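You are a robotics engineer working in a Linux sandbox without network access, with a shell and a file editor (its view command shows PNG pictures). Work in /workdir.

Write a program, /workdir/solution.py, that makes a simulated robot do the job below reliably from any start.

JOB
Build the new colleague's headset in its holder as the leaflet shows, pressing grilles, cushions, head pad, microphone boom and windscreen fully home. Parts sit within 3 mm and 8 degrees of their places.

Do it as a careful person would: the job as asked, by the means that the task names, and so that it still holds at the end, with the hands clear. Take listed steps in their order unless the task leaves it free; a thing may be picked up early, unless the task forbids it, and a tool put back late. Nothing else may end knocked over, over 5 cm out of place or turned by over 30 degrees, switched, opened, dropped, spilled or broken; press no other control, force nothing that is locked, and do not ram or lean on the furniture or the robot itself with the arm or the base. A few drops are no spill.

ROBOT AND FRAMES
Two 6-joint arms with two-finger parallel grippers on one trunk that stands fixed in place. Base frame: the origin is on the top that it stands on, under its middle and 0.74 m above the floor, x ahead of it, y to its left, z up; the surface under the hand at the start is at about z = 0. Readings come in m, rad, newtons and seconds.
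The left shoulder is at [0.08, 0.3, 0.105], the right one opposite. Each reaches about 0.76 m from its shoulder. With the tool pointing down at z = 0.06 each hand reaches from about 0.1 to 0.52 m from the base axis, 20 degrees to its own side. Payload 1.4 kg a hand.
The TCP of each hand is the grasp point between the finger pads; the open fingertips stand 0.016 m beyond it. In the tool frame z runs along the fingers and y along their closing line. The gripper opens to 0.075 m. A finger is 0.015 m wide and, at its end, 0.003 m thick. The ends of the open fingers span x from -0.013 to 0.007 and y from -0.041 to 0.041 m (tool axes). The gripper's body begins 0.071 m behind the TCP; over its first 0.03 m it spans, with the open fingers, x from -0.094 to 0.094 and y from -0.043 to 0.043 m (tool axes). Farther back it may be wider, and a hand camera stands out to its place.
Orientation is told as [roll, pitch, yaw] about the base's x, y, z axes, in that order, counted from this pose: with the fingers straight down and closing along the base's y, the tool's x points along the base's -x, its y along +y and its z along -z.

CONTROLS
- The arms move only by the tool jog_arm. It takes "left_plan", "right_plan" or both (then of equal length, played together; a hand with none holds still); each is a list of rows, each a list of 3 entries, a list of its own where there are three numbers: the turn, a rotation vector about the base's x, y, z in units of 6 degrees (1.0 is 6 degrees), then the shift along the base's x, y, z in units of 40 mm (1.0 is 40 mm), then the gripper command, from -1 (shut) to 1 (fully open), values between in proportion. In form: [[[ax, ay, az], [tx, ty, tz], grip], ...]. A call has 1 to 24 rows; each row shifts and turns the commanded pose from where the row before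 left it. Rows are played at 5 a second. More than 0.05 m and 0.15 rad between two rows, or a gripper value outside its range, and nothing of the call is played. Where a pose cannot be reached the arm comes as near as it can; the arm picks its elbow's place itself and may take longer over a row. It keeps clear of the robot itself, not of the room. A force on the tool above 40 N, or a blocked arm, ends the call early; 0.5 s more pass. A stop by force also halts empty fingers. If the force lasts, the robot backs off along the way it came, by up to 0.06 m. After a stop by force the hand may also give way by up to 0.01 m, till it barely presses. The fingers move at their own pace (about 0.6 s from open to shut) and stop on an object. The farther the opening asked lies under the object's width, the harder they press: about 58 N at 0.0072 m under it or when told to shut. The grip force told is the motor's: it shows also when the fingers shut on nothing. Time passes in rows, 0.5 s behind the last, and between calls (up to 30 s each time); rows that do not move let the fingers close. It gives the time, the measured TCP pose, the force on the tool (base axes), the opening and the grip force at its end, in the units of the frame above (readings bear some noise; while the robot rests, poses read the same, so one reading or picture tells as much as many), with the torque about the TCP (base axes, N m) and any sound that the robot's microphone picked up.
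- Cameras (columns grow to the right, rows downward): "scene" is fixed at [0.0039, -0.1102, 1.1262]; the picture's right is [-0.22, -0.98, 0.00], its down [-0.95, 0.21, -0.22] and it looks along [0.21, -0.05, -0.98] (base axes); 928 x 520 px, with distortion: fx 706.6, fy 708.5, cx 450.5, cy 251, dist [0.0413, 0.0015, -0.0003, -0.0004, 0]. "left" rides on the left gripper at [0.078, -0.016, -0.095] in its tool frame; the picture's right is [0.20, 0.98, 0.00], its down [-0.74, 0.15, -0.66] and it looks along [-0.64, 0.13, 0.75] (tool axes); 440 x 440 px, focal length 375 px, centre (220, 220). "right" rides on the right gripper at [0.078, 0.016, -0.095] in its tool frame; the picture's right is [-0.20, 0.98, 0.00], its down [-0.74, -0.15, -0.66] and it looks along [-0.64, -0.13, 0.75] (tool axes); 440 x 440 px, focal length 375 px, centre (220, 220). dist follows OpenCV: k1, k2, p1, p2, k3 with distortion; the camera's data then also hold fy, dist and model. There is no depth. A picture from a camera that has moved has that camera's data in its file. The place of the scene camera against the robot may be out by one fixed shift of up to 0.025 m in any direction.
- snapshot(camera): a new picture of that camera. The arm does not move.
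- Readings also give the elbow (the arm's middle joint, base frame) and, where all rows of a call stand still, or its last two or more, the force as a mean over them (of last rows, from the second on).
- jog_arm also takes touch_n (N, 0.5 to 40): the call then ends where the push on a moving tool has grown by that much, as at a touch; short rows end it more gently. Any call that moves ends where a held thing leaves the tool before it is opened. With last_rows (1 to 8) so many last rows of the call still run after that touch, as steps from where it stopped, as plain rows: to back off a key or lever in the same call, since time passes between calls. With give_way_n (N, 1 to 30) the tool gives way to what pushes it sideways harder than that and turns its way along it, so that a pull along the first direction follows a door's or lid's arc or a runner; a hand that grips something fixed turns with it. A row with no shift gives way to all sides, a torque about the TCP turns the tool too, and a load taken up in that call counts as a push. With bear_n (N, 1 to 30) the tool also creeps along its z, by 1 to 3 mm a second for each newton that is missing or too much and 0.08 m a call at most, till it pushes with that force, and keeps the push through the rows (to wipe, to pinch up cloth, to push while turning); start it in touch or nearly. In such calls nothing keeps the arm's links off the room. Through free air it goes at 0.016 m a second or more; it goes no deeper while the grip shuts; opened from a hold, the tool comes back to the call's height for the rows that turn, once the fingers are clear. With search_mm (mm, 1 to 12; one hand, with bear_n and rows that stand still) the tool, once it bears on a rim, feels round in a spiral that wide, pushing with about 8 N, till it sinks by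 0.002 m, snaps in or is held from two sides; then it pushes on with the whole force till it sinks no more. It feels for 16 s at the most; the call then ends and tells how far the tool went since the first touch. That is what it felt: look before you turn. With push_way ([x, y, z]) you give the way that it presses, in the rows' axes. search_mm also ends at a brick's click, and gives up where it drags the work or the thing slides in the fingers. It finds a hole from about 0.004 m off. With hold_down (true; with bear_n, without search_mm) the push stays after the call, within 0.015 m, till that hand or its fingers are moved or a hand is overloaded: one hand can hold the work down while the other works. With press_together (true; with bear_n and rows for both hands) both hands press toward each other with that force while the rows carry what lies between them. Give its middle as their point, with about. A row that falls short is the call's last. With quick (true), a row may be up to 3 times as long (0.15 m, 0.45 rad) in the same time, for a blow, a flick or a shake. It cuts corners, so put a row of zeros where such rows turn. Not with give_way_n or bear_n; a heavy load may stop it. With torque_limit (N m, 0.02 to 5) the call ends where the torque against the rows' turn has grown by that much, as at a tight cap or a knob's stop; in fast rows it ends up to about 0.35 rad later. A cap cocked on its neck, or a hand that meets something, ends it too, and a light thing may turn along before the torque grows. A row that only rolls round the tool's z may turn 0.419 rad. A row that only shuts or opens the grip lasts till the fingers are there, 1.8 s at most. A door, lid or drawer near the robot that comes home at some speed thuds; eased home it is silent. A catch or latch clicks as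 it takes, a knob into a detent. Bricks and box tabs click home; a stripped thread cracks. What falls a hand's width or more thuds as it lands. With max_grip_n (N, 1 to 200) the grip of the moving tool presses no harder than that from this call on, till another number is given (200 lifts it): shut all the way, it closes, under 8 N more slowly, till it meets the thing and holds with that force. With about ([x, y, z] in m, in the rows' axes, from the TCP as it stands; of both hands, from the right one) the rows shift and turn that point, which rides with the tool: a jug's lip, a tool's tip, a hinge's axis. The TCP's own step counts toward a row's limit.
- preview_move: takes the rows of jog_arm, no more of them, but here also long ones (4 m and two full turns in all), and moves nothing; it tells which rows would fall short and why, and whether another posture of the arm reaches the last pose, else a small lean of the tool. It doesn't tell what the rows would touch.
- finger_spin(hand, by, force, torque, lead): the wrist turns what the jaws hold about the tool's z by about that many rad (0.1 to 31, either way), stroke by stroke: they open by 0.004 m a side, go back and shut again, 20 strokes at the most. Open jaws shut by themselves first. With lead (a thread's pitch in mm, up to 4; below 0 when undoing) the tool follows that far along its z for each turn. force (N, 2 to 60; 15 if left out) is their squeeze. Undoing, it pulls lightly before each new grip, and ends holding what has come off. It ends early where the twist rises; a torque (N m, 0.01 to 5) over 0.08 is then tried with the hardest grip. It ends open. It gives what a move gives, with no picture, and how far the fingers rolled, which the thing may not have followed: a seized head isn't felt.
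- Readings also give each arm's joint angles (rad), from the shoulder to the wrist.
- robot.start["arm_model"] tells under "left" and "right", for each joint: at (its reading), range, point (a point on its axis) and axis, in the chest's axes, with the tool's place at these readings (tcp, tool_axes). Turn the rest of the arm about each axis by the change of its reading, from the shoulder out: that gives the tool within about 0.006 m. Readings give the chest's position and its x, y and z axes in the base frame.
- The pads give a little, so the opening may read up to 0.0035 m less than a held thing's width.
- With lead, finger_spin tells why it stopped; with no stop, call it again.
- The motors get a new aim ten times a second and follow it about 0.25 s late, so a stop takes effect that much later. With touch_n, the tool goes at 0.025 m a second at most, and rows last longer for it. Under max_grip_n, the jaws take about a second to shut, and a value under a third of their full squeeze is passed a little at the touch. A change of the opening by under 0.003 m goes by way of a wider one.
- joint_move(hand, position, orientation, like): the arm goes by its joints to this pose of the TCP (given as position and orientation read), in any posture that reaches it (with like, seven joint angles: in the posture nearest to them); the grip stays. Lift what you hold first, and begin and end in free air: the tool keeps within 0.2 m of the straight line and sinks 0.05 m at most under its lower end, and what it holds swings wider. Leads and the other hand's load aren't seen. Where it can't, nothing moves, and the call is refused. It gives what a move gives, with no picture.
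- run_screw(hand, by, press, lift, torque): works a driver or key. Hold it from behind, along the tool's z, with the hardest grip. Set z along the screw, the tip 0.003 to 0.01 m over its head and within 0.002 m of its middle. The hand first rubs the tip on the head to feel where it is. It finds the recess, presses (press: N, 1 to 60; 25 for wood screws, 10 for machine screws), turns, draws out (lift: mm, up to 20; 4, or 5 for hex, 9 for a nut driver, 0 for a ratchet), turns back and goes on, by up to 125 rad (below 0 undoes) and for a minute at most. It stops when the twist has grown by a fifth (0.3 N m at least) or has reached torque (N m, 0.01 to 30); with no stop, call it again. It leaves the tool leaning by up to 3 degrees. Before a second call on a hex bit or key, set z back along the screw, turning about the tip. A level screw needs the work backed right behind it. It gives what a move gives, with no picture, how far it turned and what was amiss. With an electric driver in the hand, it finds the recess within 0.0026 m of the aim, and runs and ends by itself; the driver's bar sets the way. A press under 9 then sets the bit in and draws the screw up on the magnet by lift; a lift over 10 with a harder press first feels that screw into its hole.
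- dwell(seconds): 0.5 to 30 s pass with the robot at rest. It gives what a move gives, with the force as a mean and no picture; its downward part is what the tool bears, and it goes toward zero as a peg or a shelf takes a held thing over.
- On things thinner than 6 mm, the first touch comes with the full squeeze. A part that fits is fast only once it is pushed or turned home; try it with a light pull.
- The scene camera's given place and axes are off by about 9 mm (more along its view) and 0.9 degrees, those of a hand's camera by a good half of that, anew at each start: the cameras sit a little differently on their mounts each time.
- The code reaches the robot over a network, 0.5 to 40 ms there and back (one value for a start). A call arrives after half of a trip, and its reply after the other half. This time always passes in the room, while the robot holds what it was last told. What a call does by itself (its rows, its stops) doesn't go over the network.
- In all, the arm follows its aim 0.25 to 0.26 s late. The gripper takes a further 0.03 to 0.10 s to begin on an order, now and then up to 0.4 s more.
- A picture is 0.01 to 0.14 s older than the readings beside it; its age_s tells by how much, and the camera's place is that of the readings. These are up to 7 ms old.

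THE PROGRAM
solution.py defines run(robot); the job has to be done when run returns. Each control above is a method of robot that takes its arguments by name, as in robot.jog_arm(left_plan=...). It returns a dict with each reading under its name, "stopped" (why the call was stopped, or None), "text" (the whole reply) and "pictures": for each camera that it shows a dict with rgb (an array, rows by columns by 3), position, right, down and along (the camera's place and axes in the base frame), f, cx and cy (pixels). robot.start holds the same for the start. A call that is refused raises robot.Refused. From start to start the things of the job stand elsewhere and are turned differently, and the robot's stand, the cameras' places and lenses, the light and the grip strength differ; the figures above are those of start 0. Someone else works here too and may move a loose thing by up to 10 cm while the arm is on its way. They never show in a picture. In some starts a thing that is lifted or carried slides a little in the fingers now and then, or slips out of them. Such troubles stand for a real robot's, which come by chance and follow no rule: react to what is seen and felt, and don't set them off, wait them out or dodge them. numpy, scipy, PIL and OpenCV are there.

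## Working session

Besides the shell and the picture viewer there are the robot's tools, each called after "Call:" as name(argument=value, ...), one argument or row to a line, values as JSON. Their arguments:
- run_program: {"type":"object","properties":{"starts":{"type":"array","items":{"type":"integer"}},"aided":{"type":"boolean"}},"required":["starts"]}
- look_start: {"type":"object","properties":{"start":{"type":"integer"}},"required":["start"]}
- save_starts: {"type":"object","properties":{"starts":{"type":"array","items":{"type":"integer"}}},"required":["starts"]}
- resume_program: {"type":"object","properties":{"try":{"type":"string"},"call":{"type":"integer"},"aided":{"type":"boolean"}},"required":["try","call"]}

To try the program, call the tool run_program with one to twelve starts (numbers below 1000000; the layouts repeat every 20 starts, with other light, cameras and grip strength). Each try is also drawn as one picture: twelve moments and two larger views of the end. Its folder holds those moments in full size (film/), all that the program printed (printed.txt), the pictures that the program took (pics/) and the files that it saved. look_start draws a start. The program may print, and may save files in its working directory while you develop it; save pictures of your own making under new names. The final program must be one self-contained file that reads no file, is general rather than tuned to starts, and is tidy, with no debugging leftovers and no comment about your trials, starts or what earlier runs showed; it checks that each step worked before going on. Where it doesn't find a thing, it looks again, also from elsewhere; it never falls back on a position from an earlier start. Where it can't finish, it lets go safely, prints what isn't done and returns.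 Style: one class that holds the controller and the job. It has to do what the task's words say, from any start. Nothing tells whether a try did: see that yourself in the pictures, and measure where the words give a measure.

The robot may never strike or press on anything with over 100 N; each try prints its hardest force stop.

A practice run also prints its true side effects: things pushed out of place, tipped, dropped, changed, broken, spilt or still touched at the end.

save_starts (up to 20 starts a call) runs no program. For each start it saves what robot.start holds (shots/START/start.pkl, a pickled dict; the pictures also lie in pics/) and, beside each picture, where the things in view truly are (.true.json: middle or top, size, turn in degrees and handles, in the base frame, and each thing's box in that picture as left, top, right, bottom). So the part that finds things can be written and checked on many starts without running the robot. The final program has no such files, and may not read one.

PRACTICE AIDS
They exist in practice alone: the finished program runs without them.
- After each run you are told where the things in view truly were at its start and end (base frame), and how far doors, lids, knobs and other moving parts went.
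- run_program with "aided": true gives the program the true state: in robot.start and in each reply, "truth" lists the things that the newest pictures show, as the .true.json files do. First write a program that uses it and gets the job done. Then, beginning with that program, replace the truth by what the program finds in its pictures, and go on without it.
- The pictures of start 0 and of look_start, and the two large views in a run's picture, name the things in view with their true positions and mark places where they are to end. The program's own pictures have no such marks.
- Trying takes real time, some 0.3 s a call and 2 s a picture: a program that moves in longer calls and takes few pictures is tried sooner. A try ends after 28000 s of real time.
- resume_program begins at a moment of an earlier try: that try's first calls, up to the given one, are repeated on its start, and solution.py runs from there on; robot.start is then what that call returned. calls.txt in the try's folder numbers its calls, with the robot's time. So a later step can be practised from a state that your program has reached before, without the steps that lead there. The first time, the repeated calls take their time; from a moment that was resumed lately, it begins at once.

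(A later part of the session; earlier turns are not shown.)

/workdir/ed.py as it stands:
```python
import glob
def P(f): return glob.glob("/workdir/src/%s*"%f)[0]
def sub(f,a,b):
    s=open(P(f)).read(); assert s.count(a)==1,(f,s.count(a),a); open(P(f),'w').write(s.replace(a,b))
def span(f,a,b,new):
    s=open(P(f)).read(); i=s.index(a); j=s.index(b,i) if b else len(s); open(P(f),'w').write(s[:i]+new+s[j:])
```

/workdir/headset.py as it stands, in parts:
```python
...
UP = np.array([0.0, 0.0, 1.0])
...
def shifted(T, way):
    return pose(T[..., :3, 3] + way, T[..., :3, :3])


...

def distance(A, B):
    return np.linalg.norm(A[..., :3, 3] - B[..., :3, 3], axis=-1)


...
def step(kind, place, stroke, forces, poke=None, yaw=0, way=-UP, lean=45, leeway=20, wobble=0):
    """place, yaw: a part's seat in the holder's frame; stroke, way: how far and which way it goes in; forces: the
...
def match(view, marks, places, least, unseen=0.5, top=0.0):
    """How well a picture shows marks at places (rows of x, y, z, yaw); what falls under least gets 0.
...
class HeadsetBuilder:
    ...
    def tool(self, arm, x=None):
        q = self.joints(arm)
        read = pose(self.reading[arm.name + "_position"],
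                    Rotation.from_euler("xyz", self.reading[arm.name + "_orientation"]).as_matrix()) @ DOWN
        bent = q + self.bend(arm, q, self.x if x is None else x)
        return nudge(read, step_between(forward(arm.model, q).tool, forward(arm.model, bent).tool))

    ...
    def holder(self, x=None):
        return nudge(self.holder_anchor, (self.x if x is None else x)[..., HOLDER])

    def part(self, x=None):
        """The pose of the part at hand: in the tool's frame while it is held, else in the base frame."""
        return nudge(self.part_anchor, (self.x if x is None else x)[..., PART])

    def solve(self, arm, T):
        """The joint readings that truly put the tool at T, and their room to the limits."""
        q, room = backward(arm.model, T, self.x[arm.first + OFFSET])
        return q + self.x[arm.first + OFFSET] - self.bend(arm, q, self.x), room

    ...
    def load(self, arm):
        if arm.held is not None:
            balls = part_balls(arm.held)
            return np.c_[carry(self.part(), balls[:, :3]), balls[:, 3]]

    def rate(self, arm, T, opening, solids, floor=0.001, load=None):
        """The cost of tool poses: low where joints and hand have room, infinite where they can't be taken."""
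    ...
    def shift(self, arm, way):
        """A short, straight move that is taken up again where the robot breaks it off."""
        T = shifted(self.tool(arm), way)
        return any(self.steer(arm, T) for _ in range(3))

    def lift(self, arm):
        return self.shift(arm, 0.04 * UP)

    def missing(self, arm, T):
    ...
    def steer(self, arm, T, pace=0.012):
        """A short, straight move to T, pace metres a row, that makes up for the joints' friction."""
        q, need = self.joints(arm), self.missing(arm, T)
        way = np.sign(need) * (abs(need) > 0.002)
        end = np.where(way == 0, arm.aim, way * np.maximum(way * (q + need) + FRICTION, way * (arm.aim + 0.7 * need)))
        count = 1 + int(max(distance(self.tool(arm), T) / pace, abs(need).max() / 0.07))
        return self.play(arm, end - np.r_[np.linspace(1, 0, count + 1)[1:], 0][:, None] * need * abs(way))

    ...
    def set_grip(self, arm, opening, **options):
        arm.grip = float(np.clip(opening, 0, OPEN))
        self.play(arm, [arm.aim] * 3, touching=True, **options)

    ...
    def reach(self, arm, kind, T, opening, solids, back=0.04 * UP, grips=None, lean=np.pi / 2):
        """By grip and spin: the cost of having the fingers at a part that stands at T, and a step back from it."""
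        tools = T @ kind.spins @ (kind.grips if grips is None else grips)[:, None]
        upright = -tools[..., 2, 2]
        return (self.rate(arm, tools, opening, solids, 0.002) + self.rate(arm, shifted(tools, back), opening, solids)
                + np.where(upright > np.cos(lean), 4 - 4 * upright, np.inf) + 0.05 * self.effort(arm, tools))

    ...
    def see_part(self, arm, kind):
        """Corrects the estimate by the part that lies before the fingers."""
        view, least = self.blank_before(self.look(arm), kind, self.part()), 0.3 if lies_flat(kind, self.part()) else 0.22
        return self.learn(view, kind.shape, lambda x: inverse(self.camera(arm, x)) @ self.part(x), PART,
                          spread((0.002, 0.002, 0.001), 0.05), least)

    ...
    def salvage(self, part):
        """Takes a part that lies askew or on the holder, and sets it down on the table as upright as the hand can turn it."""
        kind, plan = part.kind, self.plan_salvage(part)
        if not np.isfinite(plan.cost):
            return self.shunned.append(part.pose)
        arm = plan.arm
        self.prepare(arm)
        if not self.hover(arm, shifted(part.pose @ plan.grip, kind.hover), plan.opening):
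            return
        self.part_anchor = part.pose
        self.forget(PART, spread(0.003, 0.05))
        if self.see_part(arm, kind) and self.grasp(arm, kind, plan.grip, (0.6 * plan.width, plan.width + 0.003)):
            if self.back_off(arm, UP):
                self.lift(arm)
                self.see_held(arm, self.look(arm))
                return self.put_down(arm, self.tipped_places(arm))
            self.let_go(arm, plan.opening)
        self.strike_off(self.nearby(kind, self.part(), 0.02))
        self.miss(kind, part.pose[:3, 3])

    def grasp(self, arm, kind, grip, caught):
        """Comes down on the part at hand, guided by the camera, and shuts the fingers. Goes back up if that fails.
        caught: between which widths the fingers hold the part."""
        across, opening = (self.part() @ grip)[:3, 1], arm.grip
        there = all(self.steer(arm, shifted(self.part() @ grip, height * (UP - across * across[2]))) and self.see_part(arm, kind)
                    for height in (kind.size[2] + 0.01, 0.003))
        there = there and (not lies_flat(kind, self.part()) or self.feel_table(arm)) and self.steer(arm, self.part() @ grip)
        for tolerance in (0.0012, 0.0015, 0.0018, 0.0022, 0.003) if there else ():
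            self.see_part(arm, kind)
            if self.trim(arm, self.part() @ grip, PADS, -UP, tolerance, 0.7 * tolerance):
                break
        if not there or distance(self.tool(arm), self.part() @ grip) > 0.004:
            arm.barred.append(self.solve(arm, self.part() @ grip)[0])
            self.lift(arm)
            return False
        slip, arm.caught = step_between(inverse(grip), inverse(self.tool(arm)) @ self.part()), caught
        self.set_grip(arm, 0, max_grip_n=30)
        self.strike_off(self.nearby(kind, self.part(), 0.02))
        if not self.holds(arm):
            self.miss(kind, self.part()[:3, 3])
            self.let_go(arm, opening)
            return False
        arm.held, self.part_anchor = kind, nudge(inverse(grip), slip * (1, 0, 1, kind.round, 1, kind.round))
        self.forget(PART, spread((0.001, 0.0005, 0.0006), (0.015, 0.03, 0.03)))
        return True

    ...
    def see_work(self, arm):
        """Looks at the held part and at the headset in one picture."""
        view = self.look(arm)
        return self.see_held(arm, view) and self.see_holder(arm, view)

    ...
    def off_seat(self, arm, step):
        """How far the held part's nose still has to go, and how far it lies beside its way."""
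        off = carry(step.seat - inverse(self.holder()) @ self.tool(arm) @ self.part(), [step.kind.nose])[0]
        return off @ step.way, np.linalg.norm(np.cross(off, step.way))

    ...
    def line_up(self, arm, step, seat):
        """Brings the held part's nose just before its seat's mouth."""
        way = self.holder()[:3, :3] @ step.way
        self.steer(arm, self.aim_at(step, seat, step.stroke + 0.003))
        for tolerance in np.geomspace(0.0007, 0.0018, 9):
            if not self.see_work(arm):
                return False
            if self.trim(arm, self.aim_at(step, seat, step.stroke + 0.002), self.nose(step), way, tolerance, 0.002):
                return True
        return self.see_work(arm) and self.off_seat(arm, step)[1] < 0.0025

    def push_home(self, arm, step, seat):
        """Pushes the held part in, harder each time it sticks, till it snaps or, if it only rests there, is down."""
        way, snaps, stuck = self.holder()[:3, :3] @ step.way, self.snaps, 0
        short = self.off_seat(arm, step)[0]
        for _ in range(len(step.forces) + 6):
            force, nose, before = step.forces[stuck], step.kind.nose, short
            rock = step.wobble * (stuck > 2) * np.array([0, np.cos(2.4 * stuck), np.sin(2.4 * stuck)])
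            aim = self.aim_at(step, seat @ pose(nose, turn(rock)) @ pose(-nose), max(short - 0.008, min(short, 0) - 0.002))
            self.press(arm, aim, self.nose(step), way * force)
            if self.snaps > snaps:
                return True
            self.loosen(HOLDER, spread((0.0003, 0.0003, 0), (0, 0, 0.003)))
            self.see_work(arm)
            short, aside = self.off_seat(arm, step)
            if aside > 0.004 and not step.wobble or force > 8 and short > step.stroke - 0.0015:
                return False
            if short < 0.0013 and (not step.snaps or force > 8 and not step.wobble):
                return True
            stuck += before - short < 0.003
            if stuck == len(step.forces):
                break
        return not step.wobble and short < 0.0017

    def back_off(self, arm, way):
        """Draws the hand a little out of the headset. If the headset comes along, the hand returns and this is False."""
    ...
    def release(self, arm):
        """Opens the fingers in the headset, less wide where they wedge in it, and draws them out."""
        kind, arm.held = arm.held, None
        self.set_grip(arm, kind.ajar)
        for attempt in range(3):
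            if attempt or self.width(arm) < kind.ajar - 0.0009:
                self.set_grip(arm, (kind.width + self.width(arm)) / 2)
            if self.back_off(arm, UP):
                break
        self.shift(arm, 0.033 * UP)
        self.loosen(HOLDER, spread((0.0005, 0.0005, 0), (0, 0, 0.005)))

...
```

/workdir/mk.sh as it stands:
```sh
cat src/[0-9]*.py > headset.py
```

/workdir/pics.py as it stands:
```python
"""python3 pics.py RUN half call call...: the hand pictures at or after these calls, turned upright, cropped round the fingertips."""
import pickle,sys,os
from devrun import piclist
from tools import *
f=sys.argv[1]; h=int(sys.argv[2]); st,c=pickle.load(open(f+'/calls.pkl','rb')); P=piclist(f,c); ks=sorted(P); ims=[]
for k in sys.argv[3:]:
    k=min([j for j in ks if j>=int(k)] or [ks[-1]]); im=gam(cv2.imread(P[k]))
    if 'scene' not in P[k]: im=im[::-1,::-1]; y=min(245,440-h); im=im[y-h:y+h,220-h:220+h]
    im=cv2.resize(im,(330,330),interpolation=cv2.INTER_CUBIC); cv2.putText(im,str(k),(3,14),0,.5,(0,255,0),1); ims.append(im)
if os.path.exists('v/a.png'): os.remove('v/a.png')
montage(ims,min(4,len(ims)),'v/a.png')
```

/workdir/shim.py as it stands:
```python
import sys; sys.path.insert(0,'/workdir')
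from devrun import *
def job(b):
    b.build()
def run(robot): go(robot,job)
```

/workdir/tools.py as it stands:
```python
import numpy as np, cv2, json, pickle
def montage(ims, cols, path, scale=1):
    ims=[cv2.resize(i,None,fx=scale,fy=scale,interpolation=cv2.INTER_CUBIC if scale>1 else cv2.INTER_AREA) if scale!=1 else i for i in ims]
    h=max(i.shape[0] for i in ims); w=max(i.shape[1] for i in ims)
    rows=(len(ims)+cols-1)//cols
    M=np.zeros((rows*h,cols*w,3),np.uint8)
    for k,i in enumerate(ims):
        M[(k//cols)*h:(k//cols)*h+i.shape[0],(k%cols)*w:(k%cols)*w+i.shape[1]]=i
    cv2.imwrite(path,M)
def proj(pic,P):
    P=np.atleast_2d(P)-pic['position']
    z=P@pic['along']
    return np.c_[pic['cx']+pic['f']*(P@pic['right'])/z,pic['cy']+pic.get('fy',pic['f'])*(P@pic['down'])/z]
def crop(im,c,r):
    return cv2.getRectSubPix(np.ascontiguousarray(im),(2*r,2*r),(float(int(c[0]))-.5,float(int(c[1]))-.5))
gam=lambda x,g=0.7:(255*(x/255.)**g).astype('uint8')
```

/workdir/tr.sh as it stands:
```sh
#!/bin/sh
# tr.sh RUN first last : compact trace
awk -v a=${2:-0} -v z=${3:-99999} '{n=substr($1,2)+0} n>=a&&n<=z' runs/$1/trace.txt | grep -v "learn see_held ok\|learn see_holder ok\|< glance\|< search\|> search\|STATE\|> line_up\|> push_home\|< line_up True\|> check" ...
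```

View /workdir/v/b.png

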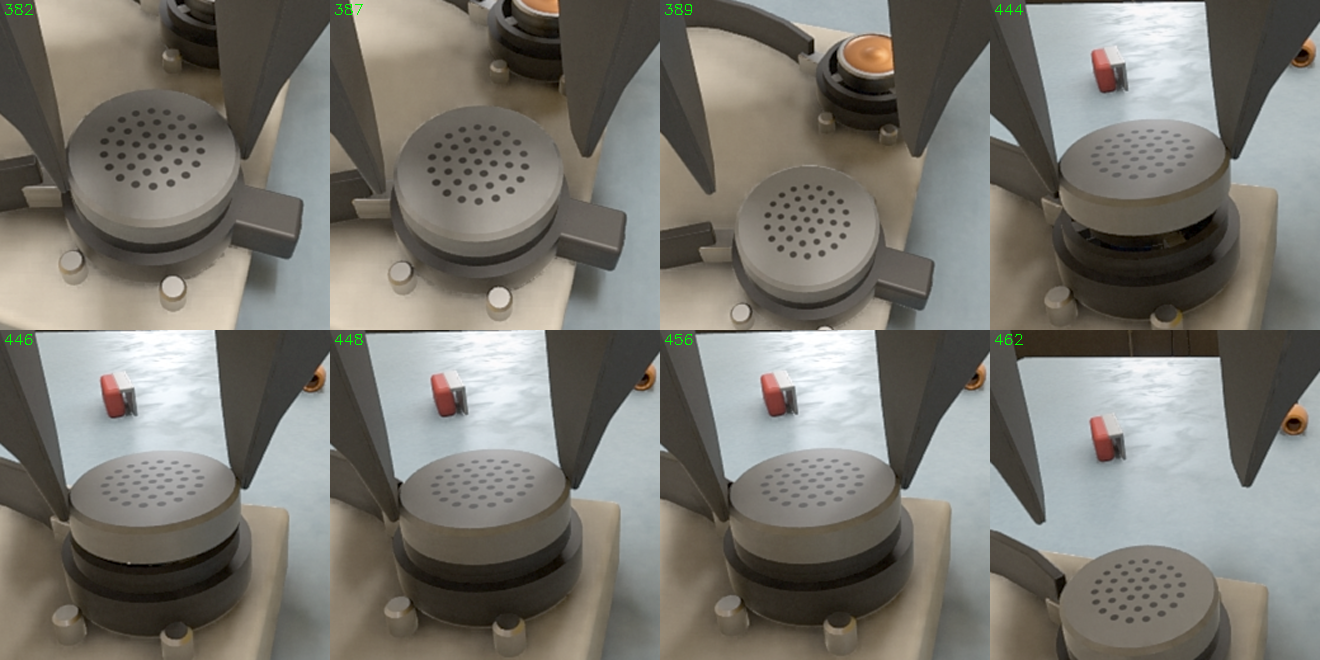

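```bash
cd /workdir; cat > solution.py <<'E'
import pickle,time
def run(robot):
    st,c=pickle.load(open('/workdir/runs/044_start44/calls.pkl','rb'))
    kw=c[446][1]; g=kw['right_plan'][-1][2]
    def say(tag,r): print(tag,r.get('t'),r.get('heard'),r.get('right_position'),r.get('right_ft_force'),r.get('stopped'))
    r=robot.jog_arm(**kw); say('447',r); print(r['text'])
    r=robot.snapshot(camera='right'); print(r['text'])
    time.sleep(0.5)
    say('dwell',robot.dwell(seconds=1))
    for i in range(3):
        say('up',robot.jog_arm(right_plan=[[[0,0,0],[0,0,.05],g]]*3+[[[0,0,0],[0,0,0],g]]*2)); robot.snapshot(camera='right')
E
```

```text
(no output)
```

Call:
resume_program(
  try="044_start44",
  call=446,
)

```text
start 44: the program ran to its end; ended at 560 s after 9 calls; force stops 0; side effects: headset grille0 is still touched; picture: runs/045_start44/film.png
truly, at the start (base frame, m): radio board middle [0.117, 0.174, 0.006], turned -33.0 degrees; headset battery middle [0.133, -0.356, 0.006], turned 68.0 degrees; speaker middle [0.214, 0.065, 0.006], turned -63.0 degrees; speaker middle [0.248, -0.306, 0.006], turned 33.0 degrees; speaker grille middle [0.353, 0.169, 0.005], turned -104.0 degrees; ear cushion middle [0.1, -0.012, 0.013], turned 13.0 degrees; speaker grille middle [0.177, -0.182, 0.005], turned 36.0 degrees; ear cushion middle [0.284, -0.51, 0.013], turned 104.0 degrees; head pad middle [0.401, -0.375, 0.012], turned 122.0 degrees; microphone boom middle [0.296, 0.275, 0.006], turned -32.0 degrees; foam windscreen middle [0.253, -0.439, 0.011], turned 3.0 degrees; headset frame middle [0.334, -0.1, 0.041], turned -90.0 degrees; leaflet middle [0.589, -0.1, 0.133], turned -90.0 degrees
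truly, at the end (base frame, m): speaker grille middle [0.279, -0.15, 0.06], turned 140.0 degrees; ear cushion middle [0.1, -0.012, 0.013], turned 13.0 degrees; speaker grille middle [0.28, -0.05, 0.06], turned 9.0 degrees; ear cushion middle [0.284, -0.51, 0.013], turned 104.0 degrees; head pad middle [0.401, -0.375, 0.012], turned 122.0 degrees; microphone boom middle [0.296, 0.275, 0.006], turned -32.0 degrees; foam windscreen middle [0.253, -0.439, 0.011], turned 3.0 degrees; headset frame middle [0.334, -0.101, 0.046], turned -91.0 degrees; leaflet middle [0.589, -0.1, 0.133], turned -90.0 degrees
447 553.4 None [0.2765, -0.1428, 0.0729] [0.0, 0.6, 7.5] None
t: 553.4
left_position: [0.1691, 0.4723, 0.1994]
left_orientation: [-0.002, -0.454, 1.017]
left_ft_force: [0.4, -0.8, 0.3]
left_wrist_torque: [-0.01, -0.02, 0.01]
left_gripper_width: 0.075
left_gripper_force: 0.0
left_joint angles: [-1.007, -0.457, 0.0, 1.892, 1.253, 1.573, 0.009]
left_elbow: [0.0079, 0.218, 0.342]
right_position: [0.2765, -0.1428, 0.0729]
right_orientation: [0.021, -0.408, -1.066]
right_ft_force: [0.0, 0.6, 7.5]
right_wrist_torque: [-0.1, 0.23, 0.0]
right_gripper_width: 0.0498
right_gripper_force: 26.1
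right_joint angles: [0.724, 0.028, 0.0, 1.991, 1.196, 1.974, 1.803]
right_elbow: [0.081, -0.282, 0.3688]
right joints allow a turn about the tool's z of: [0.175, -4.014]
chest position: [0.0, 0.0, 0.1051]
chest axes: [[1.0, 0.0, 0.0001], [0.0, 1.0, 0.0], [-0.0001, 0.0, 1.0]]
taken
dwell 555.5 None [0.2766, -0.1428, 0.0729] [0.0, 0.1, 6.2] None
up 557.1 None [0.2761, -0.1433, 0.0731] [-1.0, -0.1, 1.5] None
up 558.6 None [0.2757, -0.1434, 0.0736] [-0.7, -0.2, -1.2] None
up 560.2 None [0.276, -0.1432, 0.0783] [0.1, 0.2, -2.0] None
```

```bash
cd /workdir; cp shim.py solution.py; ./tr.sh 044_start45 640 971 | grep -v "learn see_part\|press [0-9] \|FEEL" | cut -c1-125 | head -130
```

```text
[640] work True [ -5.6 -2.6 0.3 -12. 19.2 6.9] w 10.4
[642] work True [ -4.6 -1.9 0.8 -21.6 22.3 2.6] w 10.4
[643] HEARD snap
[643] < push_home True
[647] BACK True stayed 0.64 came 0.29 moved 3.2 w 14.4
[649] learn see_holder NO sup 0.09 n 358 surp 2 [-1.4 1.9 -0.4 2.7 1.4 -2.9]
[649] CHECK False microphone boom 0.04 [-3.6 0.1 0. ]
[649] < mount True
[649] < carry_out None
[649] > carry_out windscreen
[649] > pick right windscreen
[655] < pick False
[655] > drag windscreen
[673] < drag None
glance [673]
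[676] > pick right windscreen
[693] < pick True
[693] > put_down right
[700] LETGO slant 0 w 20.7
[702] < put_down None
[702] > pick left windscreen
[724] < pick True
[724] > mount left windscreen
[729] learn see_holder NO sup 0.00 n 66 surp 0 [-0. 0. 0. -0. -0. 0.]
[729] work False [-37.3 -2.7 0. -0.1 7.8 -11.6] w 20.7
[732] learn see_holder NO sup 0.00 n 79 surp 0 [-0.2 -0.1 -0.1 -0.5 -1.7 2.2]
[732] work False [-32.3 -0.9 0.4 -0.4 13.6 -5.9] w 20.7
[735] learn see_holder NO sup 0.08 n 87 surp 2 [ 3. -0.4 0.2 5.7 17.2 -22.8]
[735] work False [-31.7 -1.2 -0.3 -1. 1.6 -4.5] w 20.7
[738] learn see_holder NO sup 0.11 n 82 surp 1 [ 3.2 -0.7 -0.1 6.5 18.8 -25.4]
[738] work False [-33.1 -0.7 0. -3.9 2.5 3.2] w 20.7
[740] < mount False
[740] > put_down left
[749] LETGO slant 0 w 20.7
[751] < put_down None
[751] > inspect left
[754] learn see_holder NO sup 0.42 n 519 surp 6 [ -5.6 -1.7 -3.5 5.4 29.1 -69.4]
[754] learn see_holder WIDE 0.19 sup 0.42 n 510 surp 7 [ -5.8 -1.9 -4.3 5.7 28.9 -70.7]
[754] < inspect None
[754] > pick left windscreen
[772] learn see_held WIDE 0.15 sup 0.59 n 74 surp 2 [-0.2 2.7 -2.6 42.6 17.5 -3.6]
[772] < pick True
[772] > mount left windscreen
[778] learn see_holder NO sup 0.07 n 92 surp 2 [ 2.8 -0.4 0.4 2.1 5.3 -0.7]
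[778] work False [-37. -2.3 0.8 -8.7 6.8 6.8] w 20.7
[781] learn see_holder NO sup 0.11 n 108 surp 3 [ 2.4 0.8 1.8 11.2 20.9 -11.1]
[781] work False [-30.4 2.1 0.3 1. 10.9 9.7] w 20.7
[784] learn see_holder NO sup 0.12 n 104 surp 2 [ 1.6 1.4 2.3 11.7 21. -12.2]
[784] work False [-32.2 0.6 0.3 5.5 3.6 7.3] w 20.7
[787] learn see_holder NO sup 0.12 n 110 surp 1 [ 2. 1.6 2.4 10. 17.5 -10.2]
[787] work False [-32. 0.2 0.2 4.9 1.5 0.8] w 20.7
[789] < mount False
[789] > put_down left
[798] LETGO slant 0 w 20.7
[800] < put_down None
[800] > inspect left
[803] learn see_holder NO sup 0.34 n 421 surp 1 [ 1.1 0.8 0.3 1.1 0. -7.5]
[803] < inspect None
[803] > pick left windscreen
[823] learn see_held WIDE 0.44 sup 0.58 n 74 surp 1 [-0.1 2. -2.2 24.6 14.6 -4.4]
[823] < pick True
[823] > put_down left
[829] LETGO slant 0 w 20.7
[831] < put_down None
[831] > pick left windscreen
[849] learn see_held WIDE 0.45 sup 0.58 n 71 surp 1 [ -0.2 2.1 -0.9 -10.6 1.6 -5.2]
[849] < pick True
[849] > mount left windscreen
[855] work True [-37.7 0.6 -2.6 -0.2 12.6 -8.7] w 21.8
[857] learn see_holder NO sup 0.27 n 97 surp 1 [ 0.2 1. 0.9 2.1 4.3 -5.2]
[857] work False [-22. 1.1 -0.3 2.4 2.2 9.9] w 21.8
[857] < line_up False
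[860] work True [-29.5 -0.6 -1.6 -3.9 5.2 7.2] w 21.8
[862] work True [-22.5 0.2 -1.7 -4.6 -1.5 6.7] w 21.8
[864] work True [-20.5 -0. -0.5 3.6 -9.4 -4.8] w 21.8
[866] work True [-21.2 1.2 -1.3 3.8 -8.7 4.8] w 21.8
[868] work True [-21. 0.2 -0.2 3. -8.9 2.9] w 21.8
[870] learn see_held NO sup 0.22 n 70 surp 0 [-0. -0. -0. 0.4 0.1 0.2]
[870] work False [-14.2 -0.3 -1.7 -0.3 1.9 -1.1] w 21.8
[872] learn see_holder NO sup 0.00 n 94 surp 0 [-0. -0. -0. -0. -0. 0.]
[872] work False [-9.2 -1.2 -3.5 -6.3 15.2 2. ] w 21.8
[874] learn see_holder NO sup 0.00 n 95 surp 0 [-0. -0. -0. -0.1 -0.2 0.3]
[874] work False [ -8.6 -1.3 -4.9 -11. 40.3 4.7] w 21.8
[876] learn see_holder NO sup 0.00 n 96 surp 0 [ 0. 0. 0. 0. 0. -0.1]
[876] work False [-7.4 0.1 -3.1 4.6 38.1 -2.8] w 21.8
[878] learn see_holder NO sup 0.00 n 94 surp 0 [ 0. 0. 0. 0.1 0.2 -0.3]
[878] work False [-0.6 1.1 -0.9 7.8 4.3 -1.7] w 21.8
[880] learn see_holder NO sup 0.00 n 96 surp 0 [ 0. 0.1 0. 0.3 0.4 -0.6]
[880] work False [-0.5 2. -1.6 8.7 13.1 13.7] w 21.8
[882] learn see_holder NO sup 0.00 n 93 surp 0 [ 0. 0. 0. 0.1 0.1 -0.1]
[882] work False [ 1.4 0.4 0.2 0.4 70. 62.1] w 21.8
[884] learn see_holder NO sup 0.00 n 94 surp 0 [-0. 0. -0. -0.2 -0.3 0.4]
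[884] work False [ 0.4 2.9 -4.2 16.8 -64. 16.1] w 21.8
[886] learn see_holder NO sup 0.00 n 90 surp 0 [ 0. 0. 0. 0.1 0.1 -0.2]
[886] work False [ 0.1 -1.5 -2.1 -20.9 68. -47. ] w 21.8
[888] learn see_holder NO sup 0.00 n 94 surp 0 [-0.1 -0. -0. -0.3 -0.5 0.6]
[888] work False [ 1.4 1.5 -1.4 6.9 12.1 88.9] w 21.8
[890] learn see_holder NO sup 0.00 n 92 surp 0 [-0.1 0. -0. -0.3 -0.4 0.6]
[890] work False [ -0.3 1.6 -5.3 0.2 -33.3 -51.1] w 21.8
[891] press 10 F [-8.3 7.5 -0.5]
[892] learn see_holder NO sup 0.00 n 94 surp 0 [ 0.1 0. 0. 0.4 0.7 -0.8]
[892] work False [ 2.1 1.3 0.3 -2.8 85.3 32.7] w 21.8
[893] press 10 F [-7.1 6.8 0.3]
[894] learn see_holder NO sup 0.00 n 104 surp 0 [-0. -0. -0. -0. -0. 0.1]
[894] work False [ 2.2 6.3 -3.7 27.8 -43.3 66.1] w 21.8
[895] press 10 F [-9.8 8.3 -0.7]
[896] learn see_holder NO sup 0.00 n 100 surp 0 [-0. 0.1 0. -0. -0. 0.1]
[896] work False [ 1. 4.1 -5.1 7.2 30.5 -58.2] w 21.8
[897] press 10 F [-6.6 6.5 0.9]
[898] learn see_holder NO sup 0.00 n 99 surp 0 [ 0.1 0. 0. 0.2 0.4 -0.5]
[898] work False [ 3.1 4.6 -0.7 12.3 57.7 80.9] w 21.8
[899] press 10 F [-8.3 6.5 1. ]
[900] learn see_holder NO sup 0.00 n 102 surp 0 [-0. -0. -0. -0.1 -0.1 0.2]
[900] work False [ 1.5 5.7 -6.8 14.7 -53.6 -4.8] w 21.8
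[901] press 10 F [-9.1 7.9 -0.2]
[902] learn see_holder NO sup 0.00 n 92 surp 0 [-0.3 -0. -0.1 -1.4 -2.4 2.7]
[902] work False [ 1.5 0.2 -1.8 -21.2 85.4 -15.6] w 21.8
[902] < push_home False
[905] BACK True stayed 0.00 came 0.00 moved 7.8 w 21.8
[907] learn see_holder NO sup 0.00 n 84 surp 0 [-0. -0. -0. -0.1 -0.2 0.3]
[907] work False [-32.6 -2.7 -0.9 -7.7 2.2 -5.8] w 21.8
[910] learn see_holder NO sup 0.00 n 86 surp 0 [-0.1 0. -0. -0.3 -0.4 0.5]
[910] work False [-31.8 -1.1 -1. -6.8 -0.5 -7. ] w 21.8
[912] < mount False
[912] > put_down left
[921] LETGO slant 0 w 21.8
[923] < put_down None
[923] > inspect left
[927] learn see_holder WIDE 0.40 sup 0.66 n 447 surp 3 [ -6.8 -2.6 2.5 -6.2 -35.9 88.8]
[927] < inspect None
```

```bash
cd /workdir; python3 pics.py runs/044_start45 220 642 646 649 729 754 803 855 868 872 890 927 950; cp v/a.png v/b.png; ./tr.sh 044_start45 615 645 | cut -c1-125 | head -40;  ./tr.sh 044_start45 927 971 | grep -v "learn see_part\|FEEL" | cut -c1-125
```

```text
[615] FEEL True shift 0.7 tip now 3.8 F [-2.2, 0.7, 2.9] mount [ 0. -0. -0.]
[617] learn see_part ok sup 0.61 n 227 surp 1 [-0.5 -0.1 0.5 -0.3 -1.8 0. ]
[619] learn see_part ok sup 0.60 n 238 surp 0 [-0.1 0.3 0.4 -0.4 -0.8 0.3]
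[622] < pick True
[622] > mount left microphone boom
[628] work True [-30.2 3. -3.9 19. -3.8 -1.7] w 10.4
[630] work True [-17.1 -1.1 -2.5 -6. 2.2 -1.7] w 10.4
[632] work True [-15.3 -0.5 -0.7 -0.5 -1.7 -2.6] w 10.4
[634] work True [-15. 0.1 -0.7 4.1 -4.7 -2.8] w 10.4
[635] press 0 F [-2.7 1.9 0.4]
[636] work True [-10. -2.1 -0.7 -4.5 4.7 1. ] w 10.4
[637] press 0 F [-2.9 2.4 1.1]
[638] work True [-6.4 -2.4 -0.1 -6.7 12.9 4.8] w 10.4
[639] press 0 F [-4.9 6.1 2.1]
[640] work True [ -5.6 -2.6 0.3 -12. 19.2 6.9] w 10.4
[641] press 3 F [-6.8 7. 2.9]
[642] work True [ -4.6 -1.9 0.8 -21.6 22.3 2.6] w 10.4
[643] HEARD snap
[643] press 6 F [-5.2 6.1 0.7]
[643] < push_home True
[927] learn see_holder WIDE 0.40 sup 0.66 n 447 surp 3 [ -6.8 -2.6 2.5 -6.2 -35.9 88.8]
[927] < inspect None
[927] > pick left windscreen
[936] press 2 F [-1.5 0.4 10.4]
[944] < pick True
[944] > mount left windscreen
[950] work True [-37.4 -2.1 0.6 -8.4 -2.1 -3.5] w 20.7
[952] work True [-21.5 1.2 -0.6 -2.2 5.1 3.3] w 20.7
[954] work True [-21.7 0.2 1. -7.3 2.2 1.6] w 20.7
[956] work True [-21.3 -0. -0.2 -11.3 4. 4.8] w 20.7
[957] press 0 F [-1.1 -0.5 0.6]
[958] work True [-12.5 0.2 -0.8 -1.8 4.6 -0.9] w 20.7
[959] press 0 F [-1.4 -0.2 0.6]
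[960] work True [-2.9 0.4 -0.7 2.9 2.7 1.9] w 20.7
[961] HEARD snap
[961] press 0 F [-2. 2.4 0.8]
[961] < push_home True
[965] BACK True stayed 0.05 came 0.08 moved 7.3 w 26.7
[966] PLAY CUT None [('left ', 'row 2 (row 2: joint 4 at its end (1 is at the shoulder); short by 0.005 m and 0.0 rad)')]
[967] PLAY CUT None [('left ', 'row 1 (row 1: joint 4 at its end (1 is at the shoulder); short by 0.011 m and 0.017 rad)')]
[968] PLAY CUT None [('left ', 'row 1 (row 1: joint 4 at its end (1 is at the shoulder); short by 0.01 m and 0.0 rad)')]
[969] learn see_holder NO sup 0.35 n 171 surp 2 [ 1.2 0.4 1.3 3.2 6.7 -3.5]
[969] CHECK False windscreen 0.29 [-3.5 0.4 0. ]
[969] < mount True
[969] < carry_out None
```

View /workdir/v/b.png

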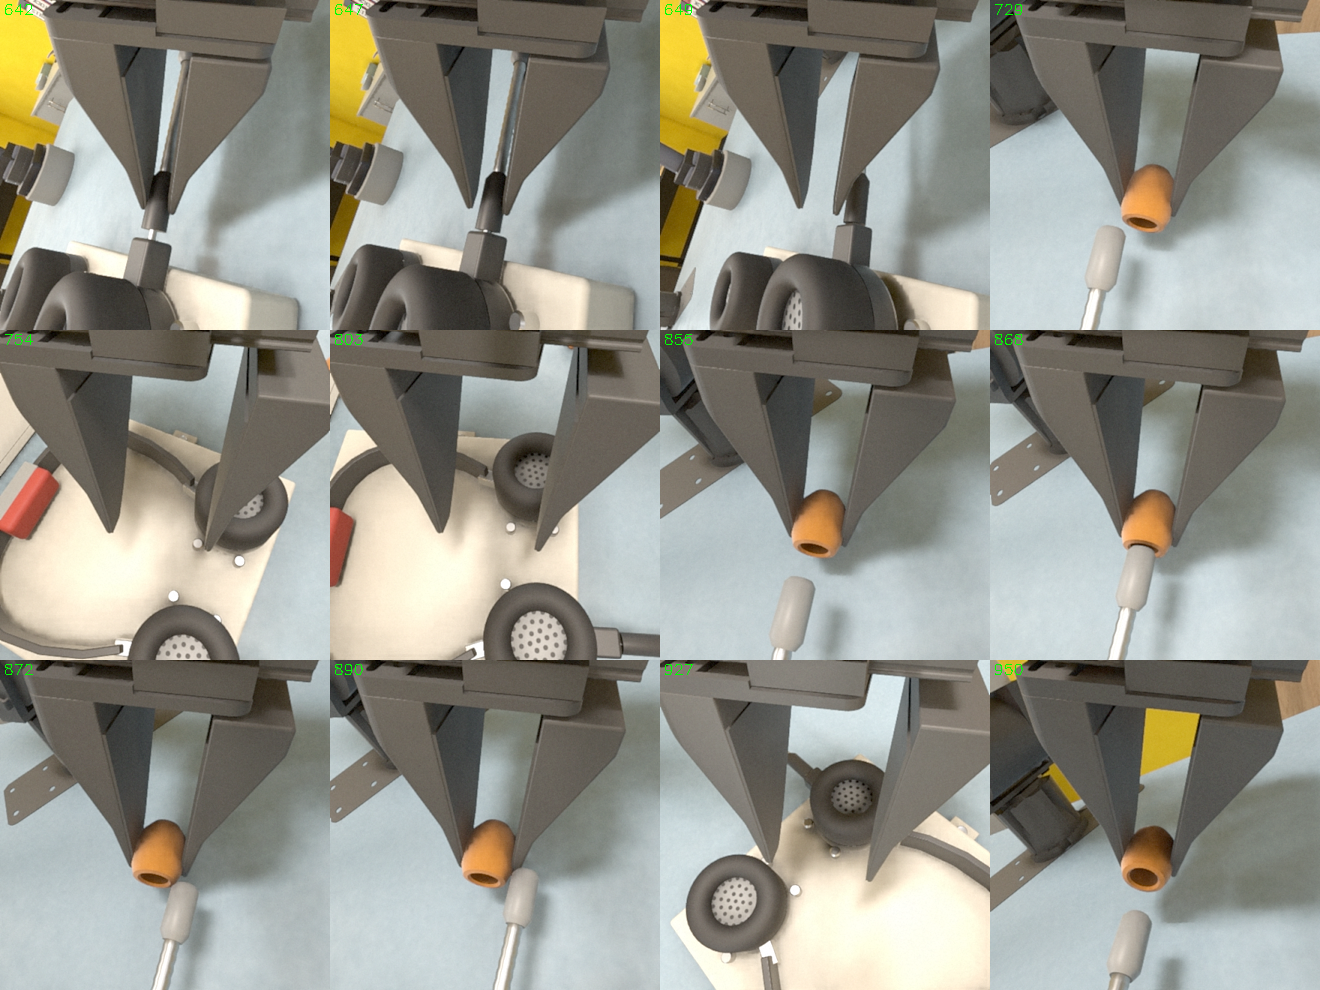

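```bash
cd /workdir; ./tr.sh 044_start44 92 156 | grep -v "learn see_part\|FEEL\|press" | cut -c1-100 | head -50; echo; for f in runs/044_start*/trace.txt runs/039*/trace.txt; do awk '/> mount .* windscreen/{w=1} w&&/> push_home/{p=1; s=""} p&&/work/{s=s ($3=="True"?"+":"-")} p&&/< push_home/{p=0; printf "%s:%s ", s, substr($4,1,1)} END{printf "| "}' $f; done
```

```text
[92] work True [-2.6 -2.6 11.2 -5.8 0. 0.5] w 11.2
[94] work True [-2.4 -2.7 11.3 -9.4 0.7 -2.2] w 11.2
[96] work True [ 0.4 -2. 4.1 -18.9 -0.3 1. ] w 11.2
[98] work True [ -0.4 -1.3 3.7 -14.2 2. -2.3] w 11.2
[100] work True [ 1.1 0.2 5.1 -9.4 -4.8 -0.8] w 11.2
[102] work True [-0.1 -1.3 2.4 -4.6 -3.8 0.6] w 11.2
[104] work True [-0.1 -1.2 2.3 -2.6 -5.8 0.2] w 11.2
[106] work True [-0.1 -1.2 2.2 -2.4 -4.6 1.3] w 11.2
[106] < push_home False
[109] work True [-0.3 -0.6 15.7 -3. -1.7 -0.8] w 11.2
[111] work True [-1.4 -0.3 5.8 0.5 -0.5 -2.6] w 11.2
[113] work True [-0.2 -0.1 4.5 -7.3 -2.7 0.3] w 11.2
[115] work True [-0.2 0.3 2.2 -2.6 -2.4 0.1] w 11.2
[117] work True [-0.2 0.2 2.3 3. -5.9 0.4] w 11.2
[119] work True [-0.2 0.2 2.2 3.4 -4.9 0.7] w 11.2
[119] < push_home False
[122] work True [-1. -0.8 12.1 -6.2 3.6 -1.5] w 11.2
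[124] work True [-0.6 -0.3 5.3 -3.7 1.6 -2.3] w 11.2
[126] work True [-0.1 0.3 2.3 -1.4 1.1 -2.1] w 11.2
[128] work True [-0.1 0.3 2.3 -1.6 -0.9 -3.6] w 11.2
[130] work True [-0. 0.3 2.2 3.9 -2.3 -2.8] w 11.2
[130] < push_home False
[133] work True [ 0.8 1. 15.9 2.8 -4.6 -2.5] w 11.2
[135] work True [ 0.6 1.5 8. 5.7 -5.2 0.6] w 11.2
[137] work True [ -0.9 0. 4.1 -10.7 8.8 7.6] w 11.2
[139] work True [ -0.8 -1.1 3.7 -16.8 5.2 4.6] w 11.2
[141] work True [ -0.8 -0.5 6.1 -12.3 -0.7 1.3] w 11.2
[143] work True [ -0.9 -0.9 5.6 -17.5 0.7 4.5] w 11.2
[145] work True [ -0.2 -0.1 4.3 -17.4 -1.6 3. ] w 11.2
[147] work True [-0.2 -0. 2.6 5.2 -9.5 4.9] w 11.2
[149] work True [-0.2 -0.1 2.5 4.6 -7.9 5.6] w 11.2
[151] work True [-0.2 -0.2 2.4 4.9 -6.6 -1.4] w 11.2
[151] < push_home False
[153] < mount False
[153] > put_down right

+++++++++:T | ++++++:T | --:T | +++:T | +-+:T | -----------------:F ++:T | +:T | +++++:T | ++:T | +-:T | ++++-++:T | ++++-:T | --:T | ++:T | ++++:T | +-+:T | +-:T | +++++--+++-:T | | ++:T | 
```

```bash
cd /workdir; python3 pics.py runs/044_start44 110 98 102 106 115 119 130 151 205; cp v/a.png v/b.png
```

```text
(no output)
```

View /workdir/v/b.png

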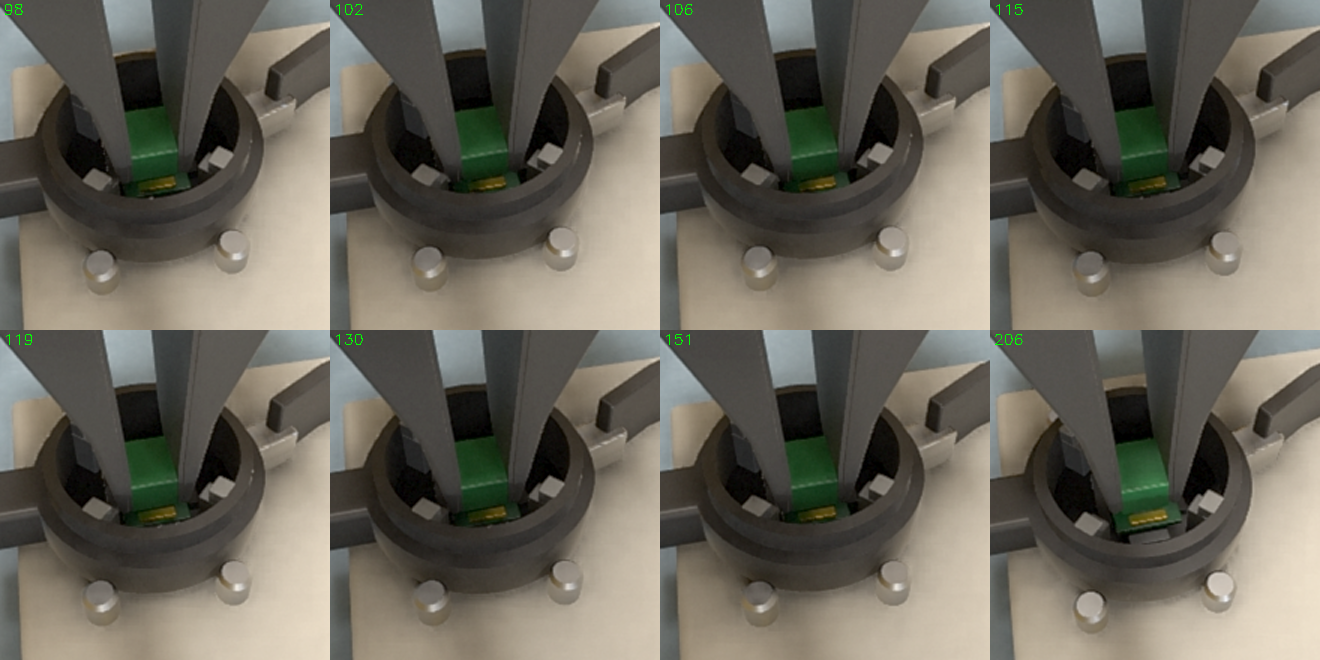

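```bash
cd /workdir; python3 - <<'E'
from ed import *
sub('1','''def distance(A, B):''','''def upward(tools):
    """The steepest way in the fingers' plane, on which they pass what lies between them."""
    way = UP - tools[..., :3, 1] * tools[..., 2:3, 1]
    return way / np.linalg.norm(way, axis=-1, keepdims=True)


def distance(A, B):''')
sub('4','''        return self.shift(arm, 0.04 * UP)
''','''        return self.shift(arm, 0.04 * (upward(self.tool(arm)) if arm.held is None else UP))
''')
sub('6','''        across, opening = (self.part() @ grip)[:3, 1], arm.grip
        there = all(self.steer(arm, shifted(self.part() @ grip, height * (UP - across * across[2]))) and self.see_part(arm, kind)''',
'''        way, opening = upward(self.part() @ grip), arm.grip
        there = all(self.steer(arm, shifted(self.part() @ grip, height * way)) and self.see_part(arm, kind)''')
sub('6','''        """By grip and spin: the cost of having the fingers at a part that stands at T, and a step back from it."""
        tools = T @ kind.spins @ (kind.grips if grips is None else grips)[:, None]
        upright = -tools[..., 2, 2]
        return (self.rate(arm, tools, opening, solids, 0.002) + self.rate(arm, shifted(tools, back), opening, solids)
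''','''        """By grip and spin: the cost of having the fingers at a part that stands at T, a step back from it, and drawn out."""
        tools = T @ kind.spins @ (kind.grips if grips is None else grips)[:, None]
        upright, cramped = -tools[..., 2, 2], self.solve(arm, shifted(tools, 0.03 * upward(tools)))[1] < 0.03
        return (self.rate(arm, tools, opening, solids, 0.002) + self.rate(arm, shifted(tools, back), opening, solids) + 0.5 * cramped
''')
sub('7','''        kind, arm.held = arm.held, None
        self.set_grip(arm, kind.ajar)''','''        kind, arm.held, way = arm.held, None, upward(self.tool(arm))
        self.set_grip(arm, kind.ajar)''')
sub('7','''            if self.back_off(arm, UP):
                break
        self.shift(arm, 0.033 * UP)''','''            if self.back_off(arm, way):
                break
        self.shift(arm, 0.033 * way)''')
sub('7','''        way, snaps, stuck = self.holder()[:3, :3] @ step.way, self.snaps, 0
''','''        way, snaps, stuck, blind = self.holder()[:3, :3] @ step.way, self.snaps, 0, 0
''')
sub('7','''            self.see_work(arm)
            short, aside = self.off_seat(arm, step)
            if aside > 0.004 and not step.wobble or force > 8 and short > step.stroke - 0.0015:
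''','''            blind = 0 if self.see_work(arm) else blind + 1
            short, aside = self.off_seat(arm, step)
            if aside > 0.004 and not step.wobble or force > 8 and short > step.stroke - 0.0015 or blind > 4:
''')
E
sh mk.sh; for f in runs/044_start*/trace.txt runs/039*/trace.txt; do awk '/> push_home/{p=1; s=""; k=$5} p&&/work/{s=s ($3=="True"?"+":"-")} p&&/< push_home/{p=0; if (s ~ /---/) printf "%s %s %s:%s\n", FILENAME, k, s, substr($4,1,1)}' $f; done
python3 - <<'E'
# lean of the hand's closing axis at each release
import pickle,glob,re,numpy as np
from scipy.spatial.transform import Rotation as R
for f in sorted(glob.glob('runs/044_start*')):
    st,c=pickle.load(open(f+'/calls.pkl','rb')); out=[]
    for l in open(f+'/trace.txt'):
        m=re.match(r'\[(\d+)\] > push_home (\w+) (microphone boom|windscreen)',l)
        if m:
            r=next(r for n,_,r in c[int(m[1])::-1] if n=='jog_arm'); M=R.from_euler('xyz',r[m[2]+'_orientation']).as_matrix()
            out.append('%s %s roll %.0f lean %.0f'%(m[3][:4],m[2][0],np.degrees(np.arcsin(M[2,1])),np.degrees(np.arccos(M[2,2]))))
    print(f[-2:],out)
E
```

```text
runs/044_start45/trace.txt windscreen -----------------:F
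40 ['micr r roll 10 lean 12', 'wind r roll -31 lean 31']
41 ['micr l roll 8 lean 8', 'wind r roll -13 lean 17']
42 ['micr l roll -1 lean 1', 'wind r roll -10 lean 14']
43 ['micr l roll 12 lean 14', 'wind r roll -40 lean 40']
44 ['micr l roll -3 lean 16', 'wind r roll -32 lean 32']
45 ['micr l roll 47 lean 51', 'wind l roll 17 lean 19', 'wind l roll 28 lean 29']
46 ['micr l roll 11 lean 13', 'wind r roll 30 lean 33']
47 ['micr l roll 13 lean 17', 'micr l roll 12 lean 17', 'micr l roll 13 lean 17', 'wind r roll 29 lean 34']
48 ['micr l roll 9 lean 13', 'wind r roll 28 lean 33']
49 ['micr l roll -2 lean 32', 'wind l roll 10 lean 15']
50 ['micr l roll 10 lean 11', 'wind r roll -6 lean 6']
51 ['micr l roll 4 lean 8', 'wind r roll -3 lean 12']
```

```bash
cd /workdir; for f in runs/044_start*/trace.txt; do awk -v F=$(echo $f | cut -c15-16) '/> pick/{s=$0; n=0; t=""} /learn|FEEL|REFUSED|PLAY|LETGO/{n++; t=t" ;"$2" "$3" "$4" "$5" "$6} /< pick False/{print F, s, $1, n, substr(t,length(t)-110>0?length(t)-110:1)}' $f; done | sed 's/  */ /g' | cut -c1-190
```

```text
41 [34] > pick left radio board [37] 0 
42 [512] > pick right windscreen [520] 0 
43 [115] > pick right speaker [118] 0 
45 [126] > pick left battery [130] 0 
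45 [253] > pick left speaker [263] 3 ;learn see_part ok sup 0.54 ;learn see_part WIDE 0.50 sup ;FEEL False shift -0.1 tip
45 [476] > pick right cushion [484] 0 
45 [649] > pick right windscreen [655] 0 
46 [126] > pick right radio board [129] 0 
46 [694] > pick right windscreen [700] 0 
48 [16] > pick right radio board [19] 0 
49 [482] > pick left microphone boom [485] 0 
50 [84] > pick left speaker [102] 9 ingers WIDE 0.78 sup ;learn see_holder ok sup 0.66 ;learn see_fingers ok sup 0.68 ;learn see_holder ok sup 0.61
50 [140] > pick right speaker [148] 1 ;PLAY CUT None [('right hand
50 [336] > pick left cushion [342] 0 
50 [342] > pick left cushion [347] 0 
```

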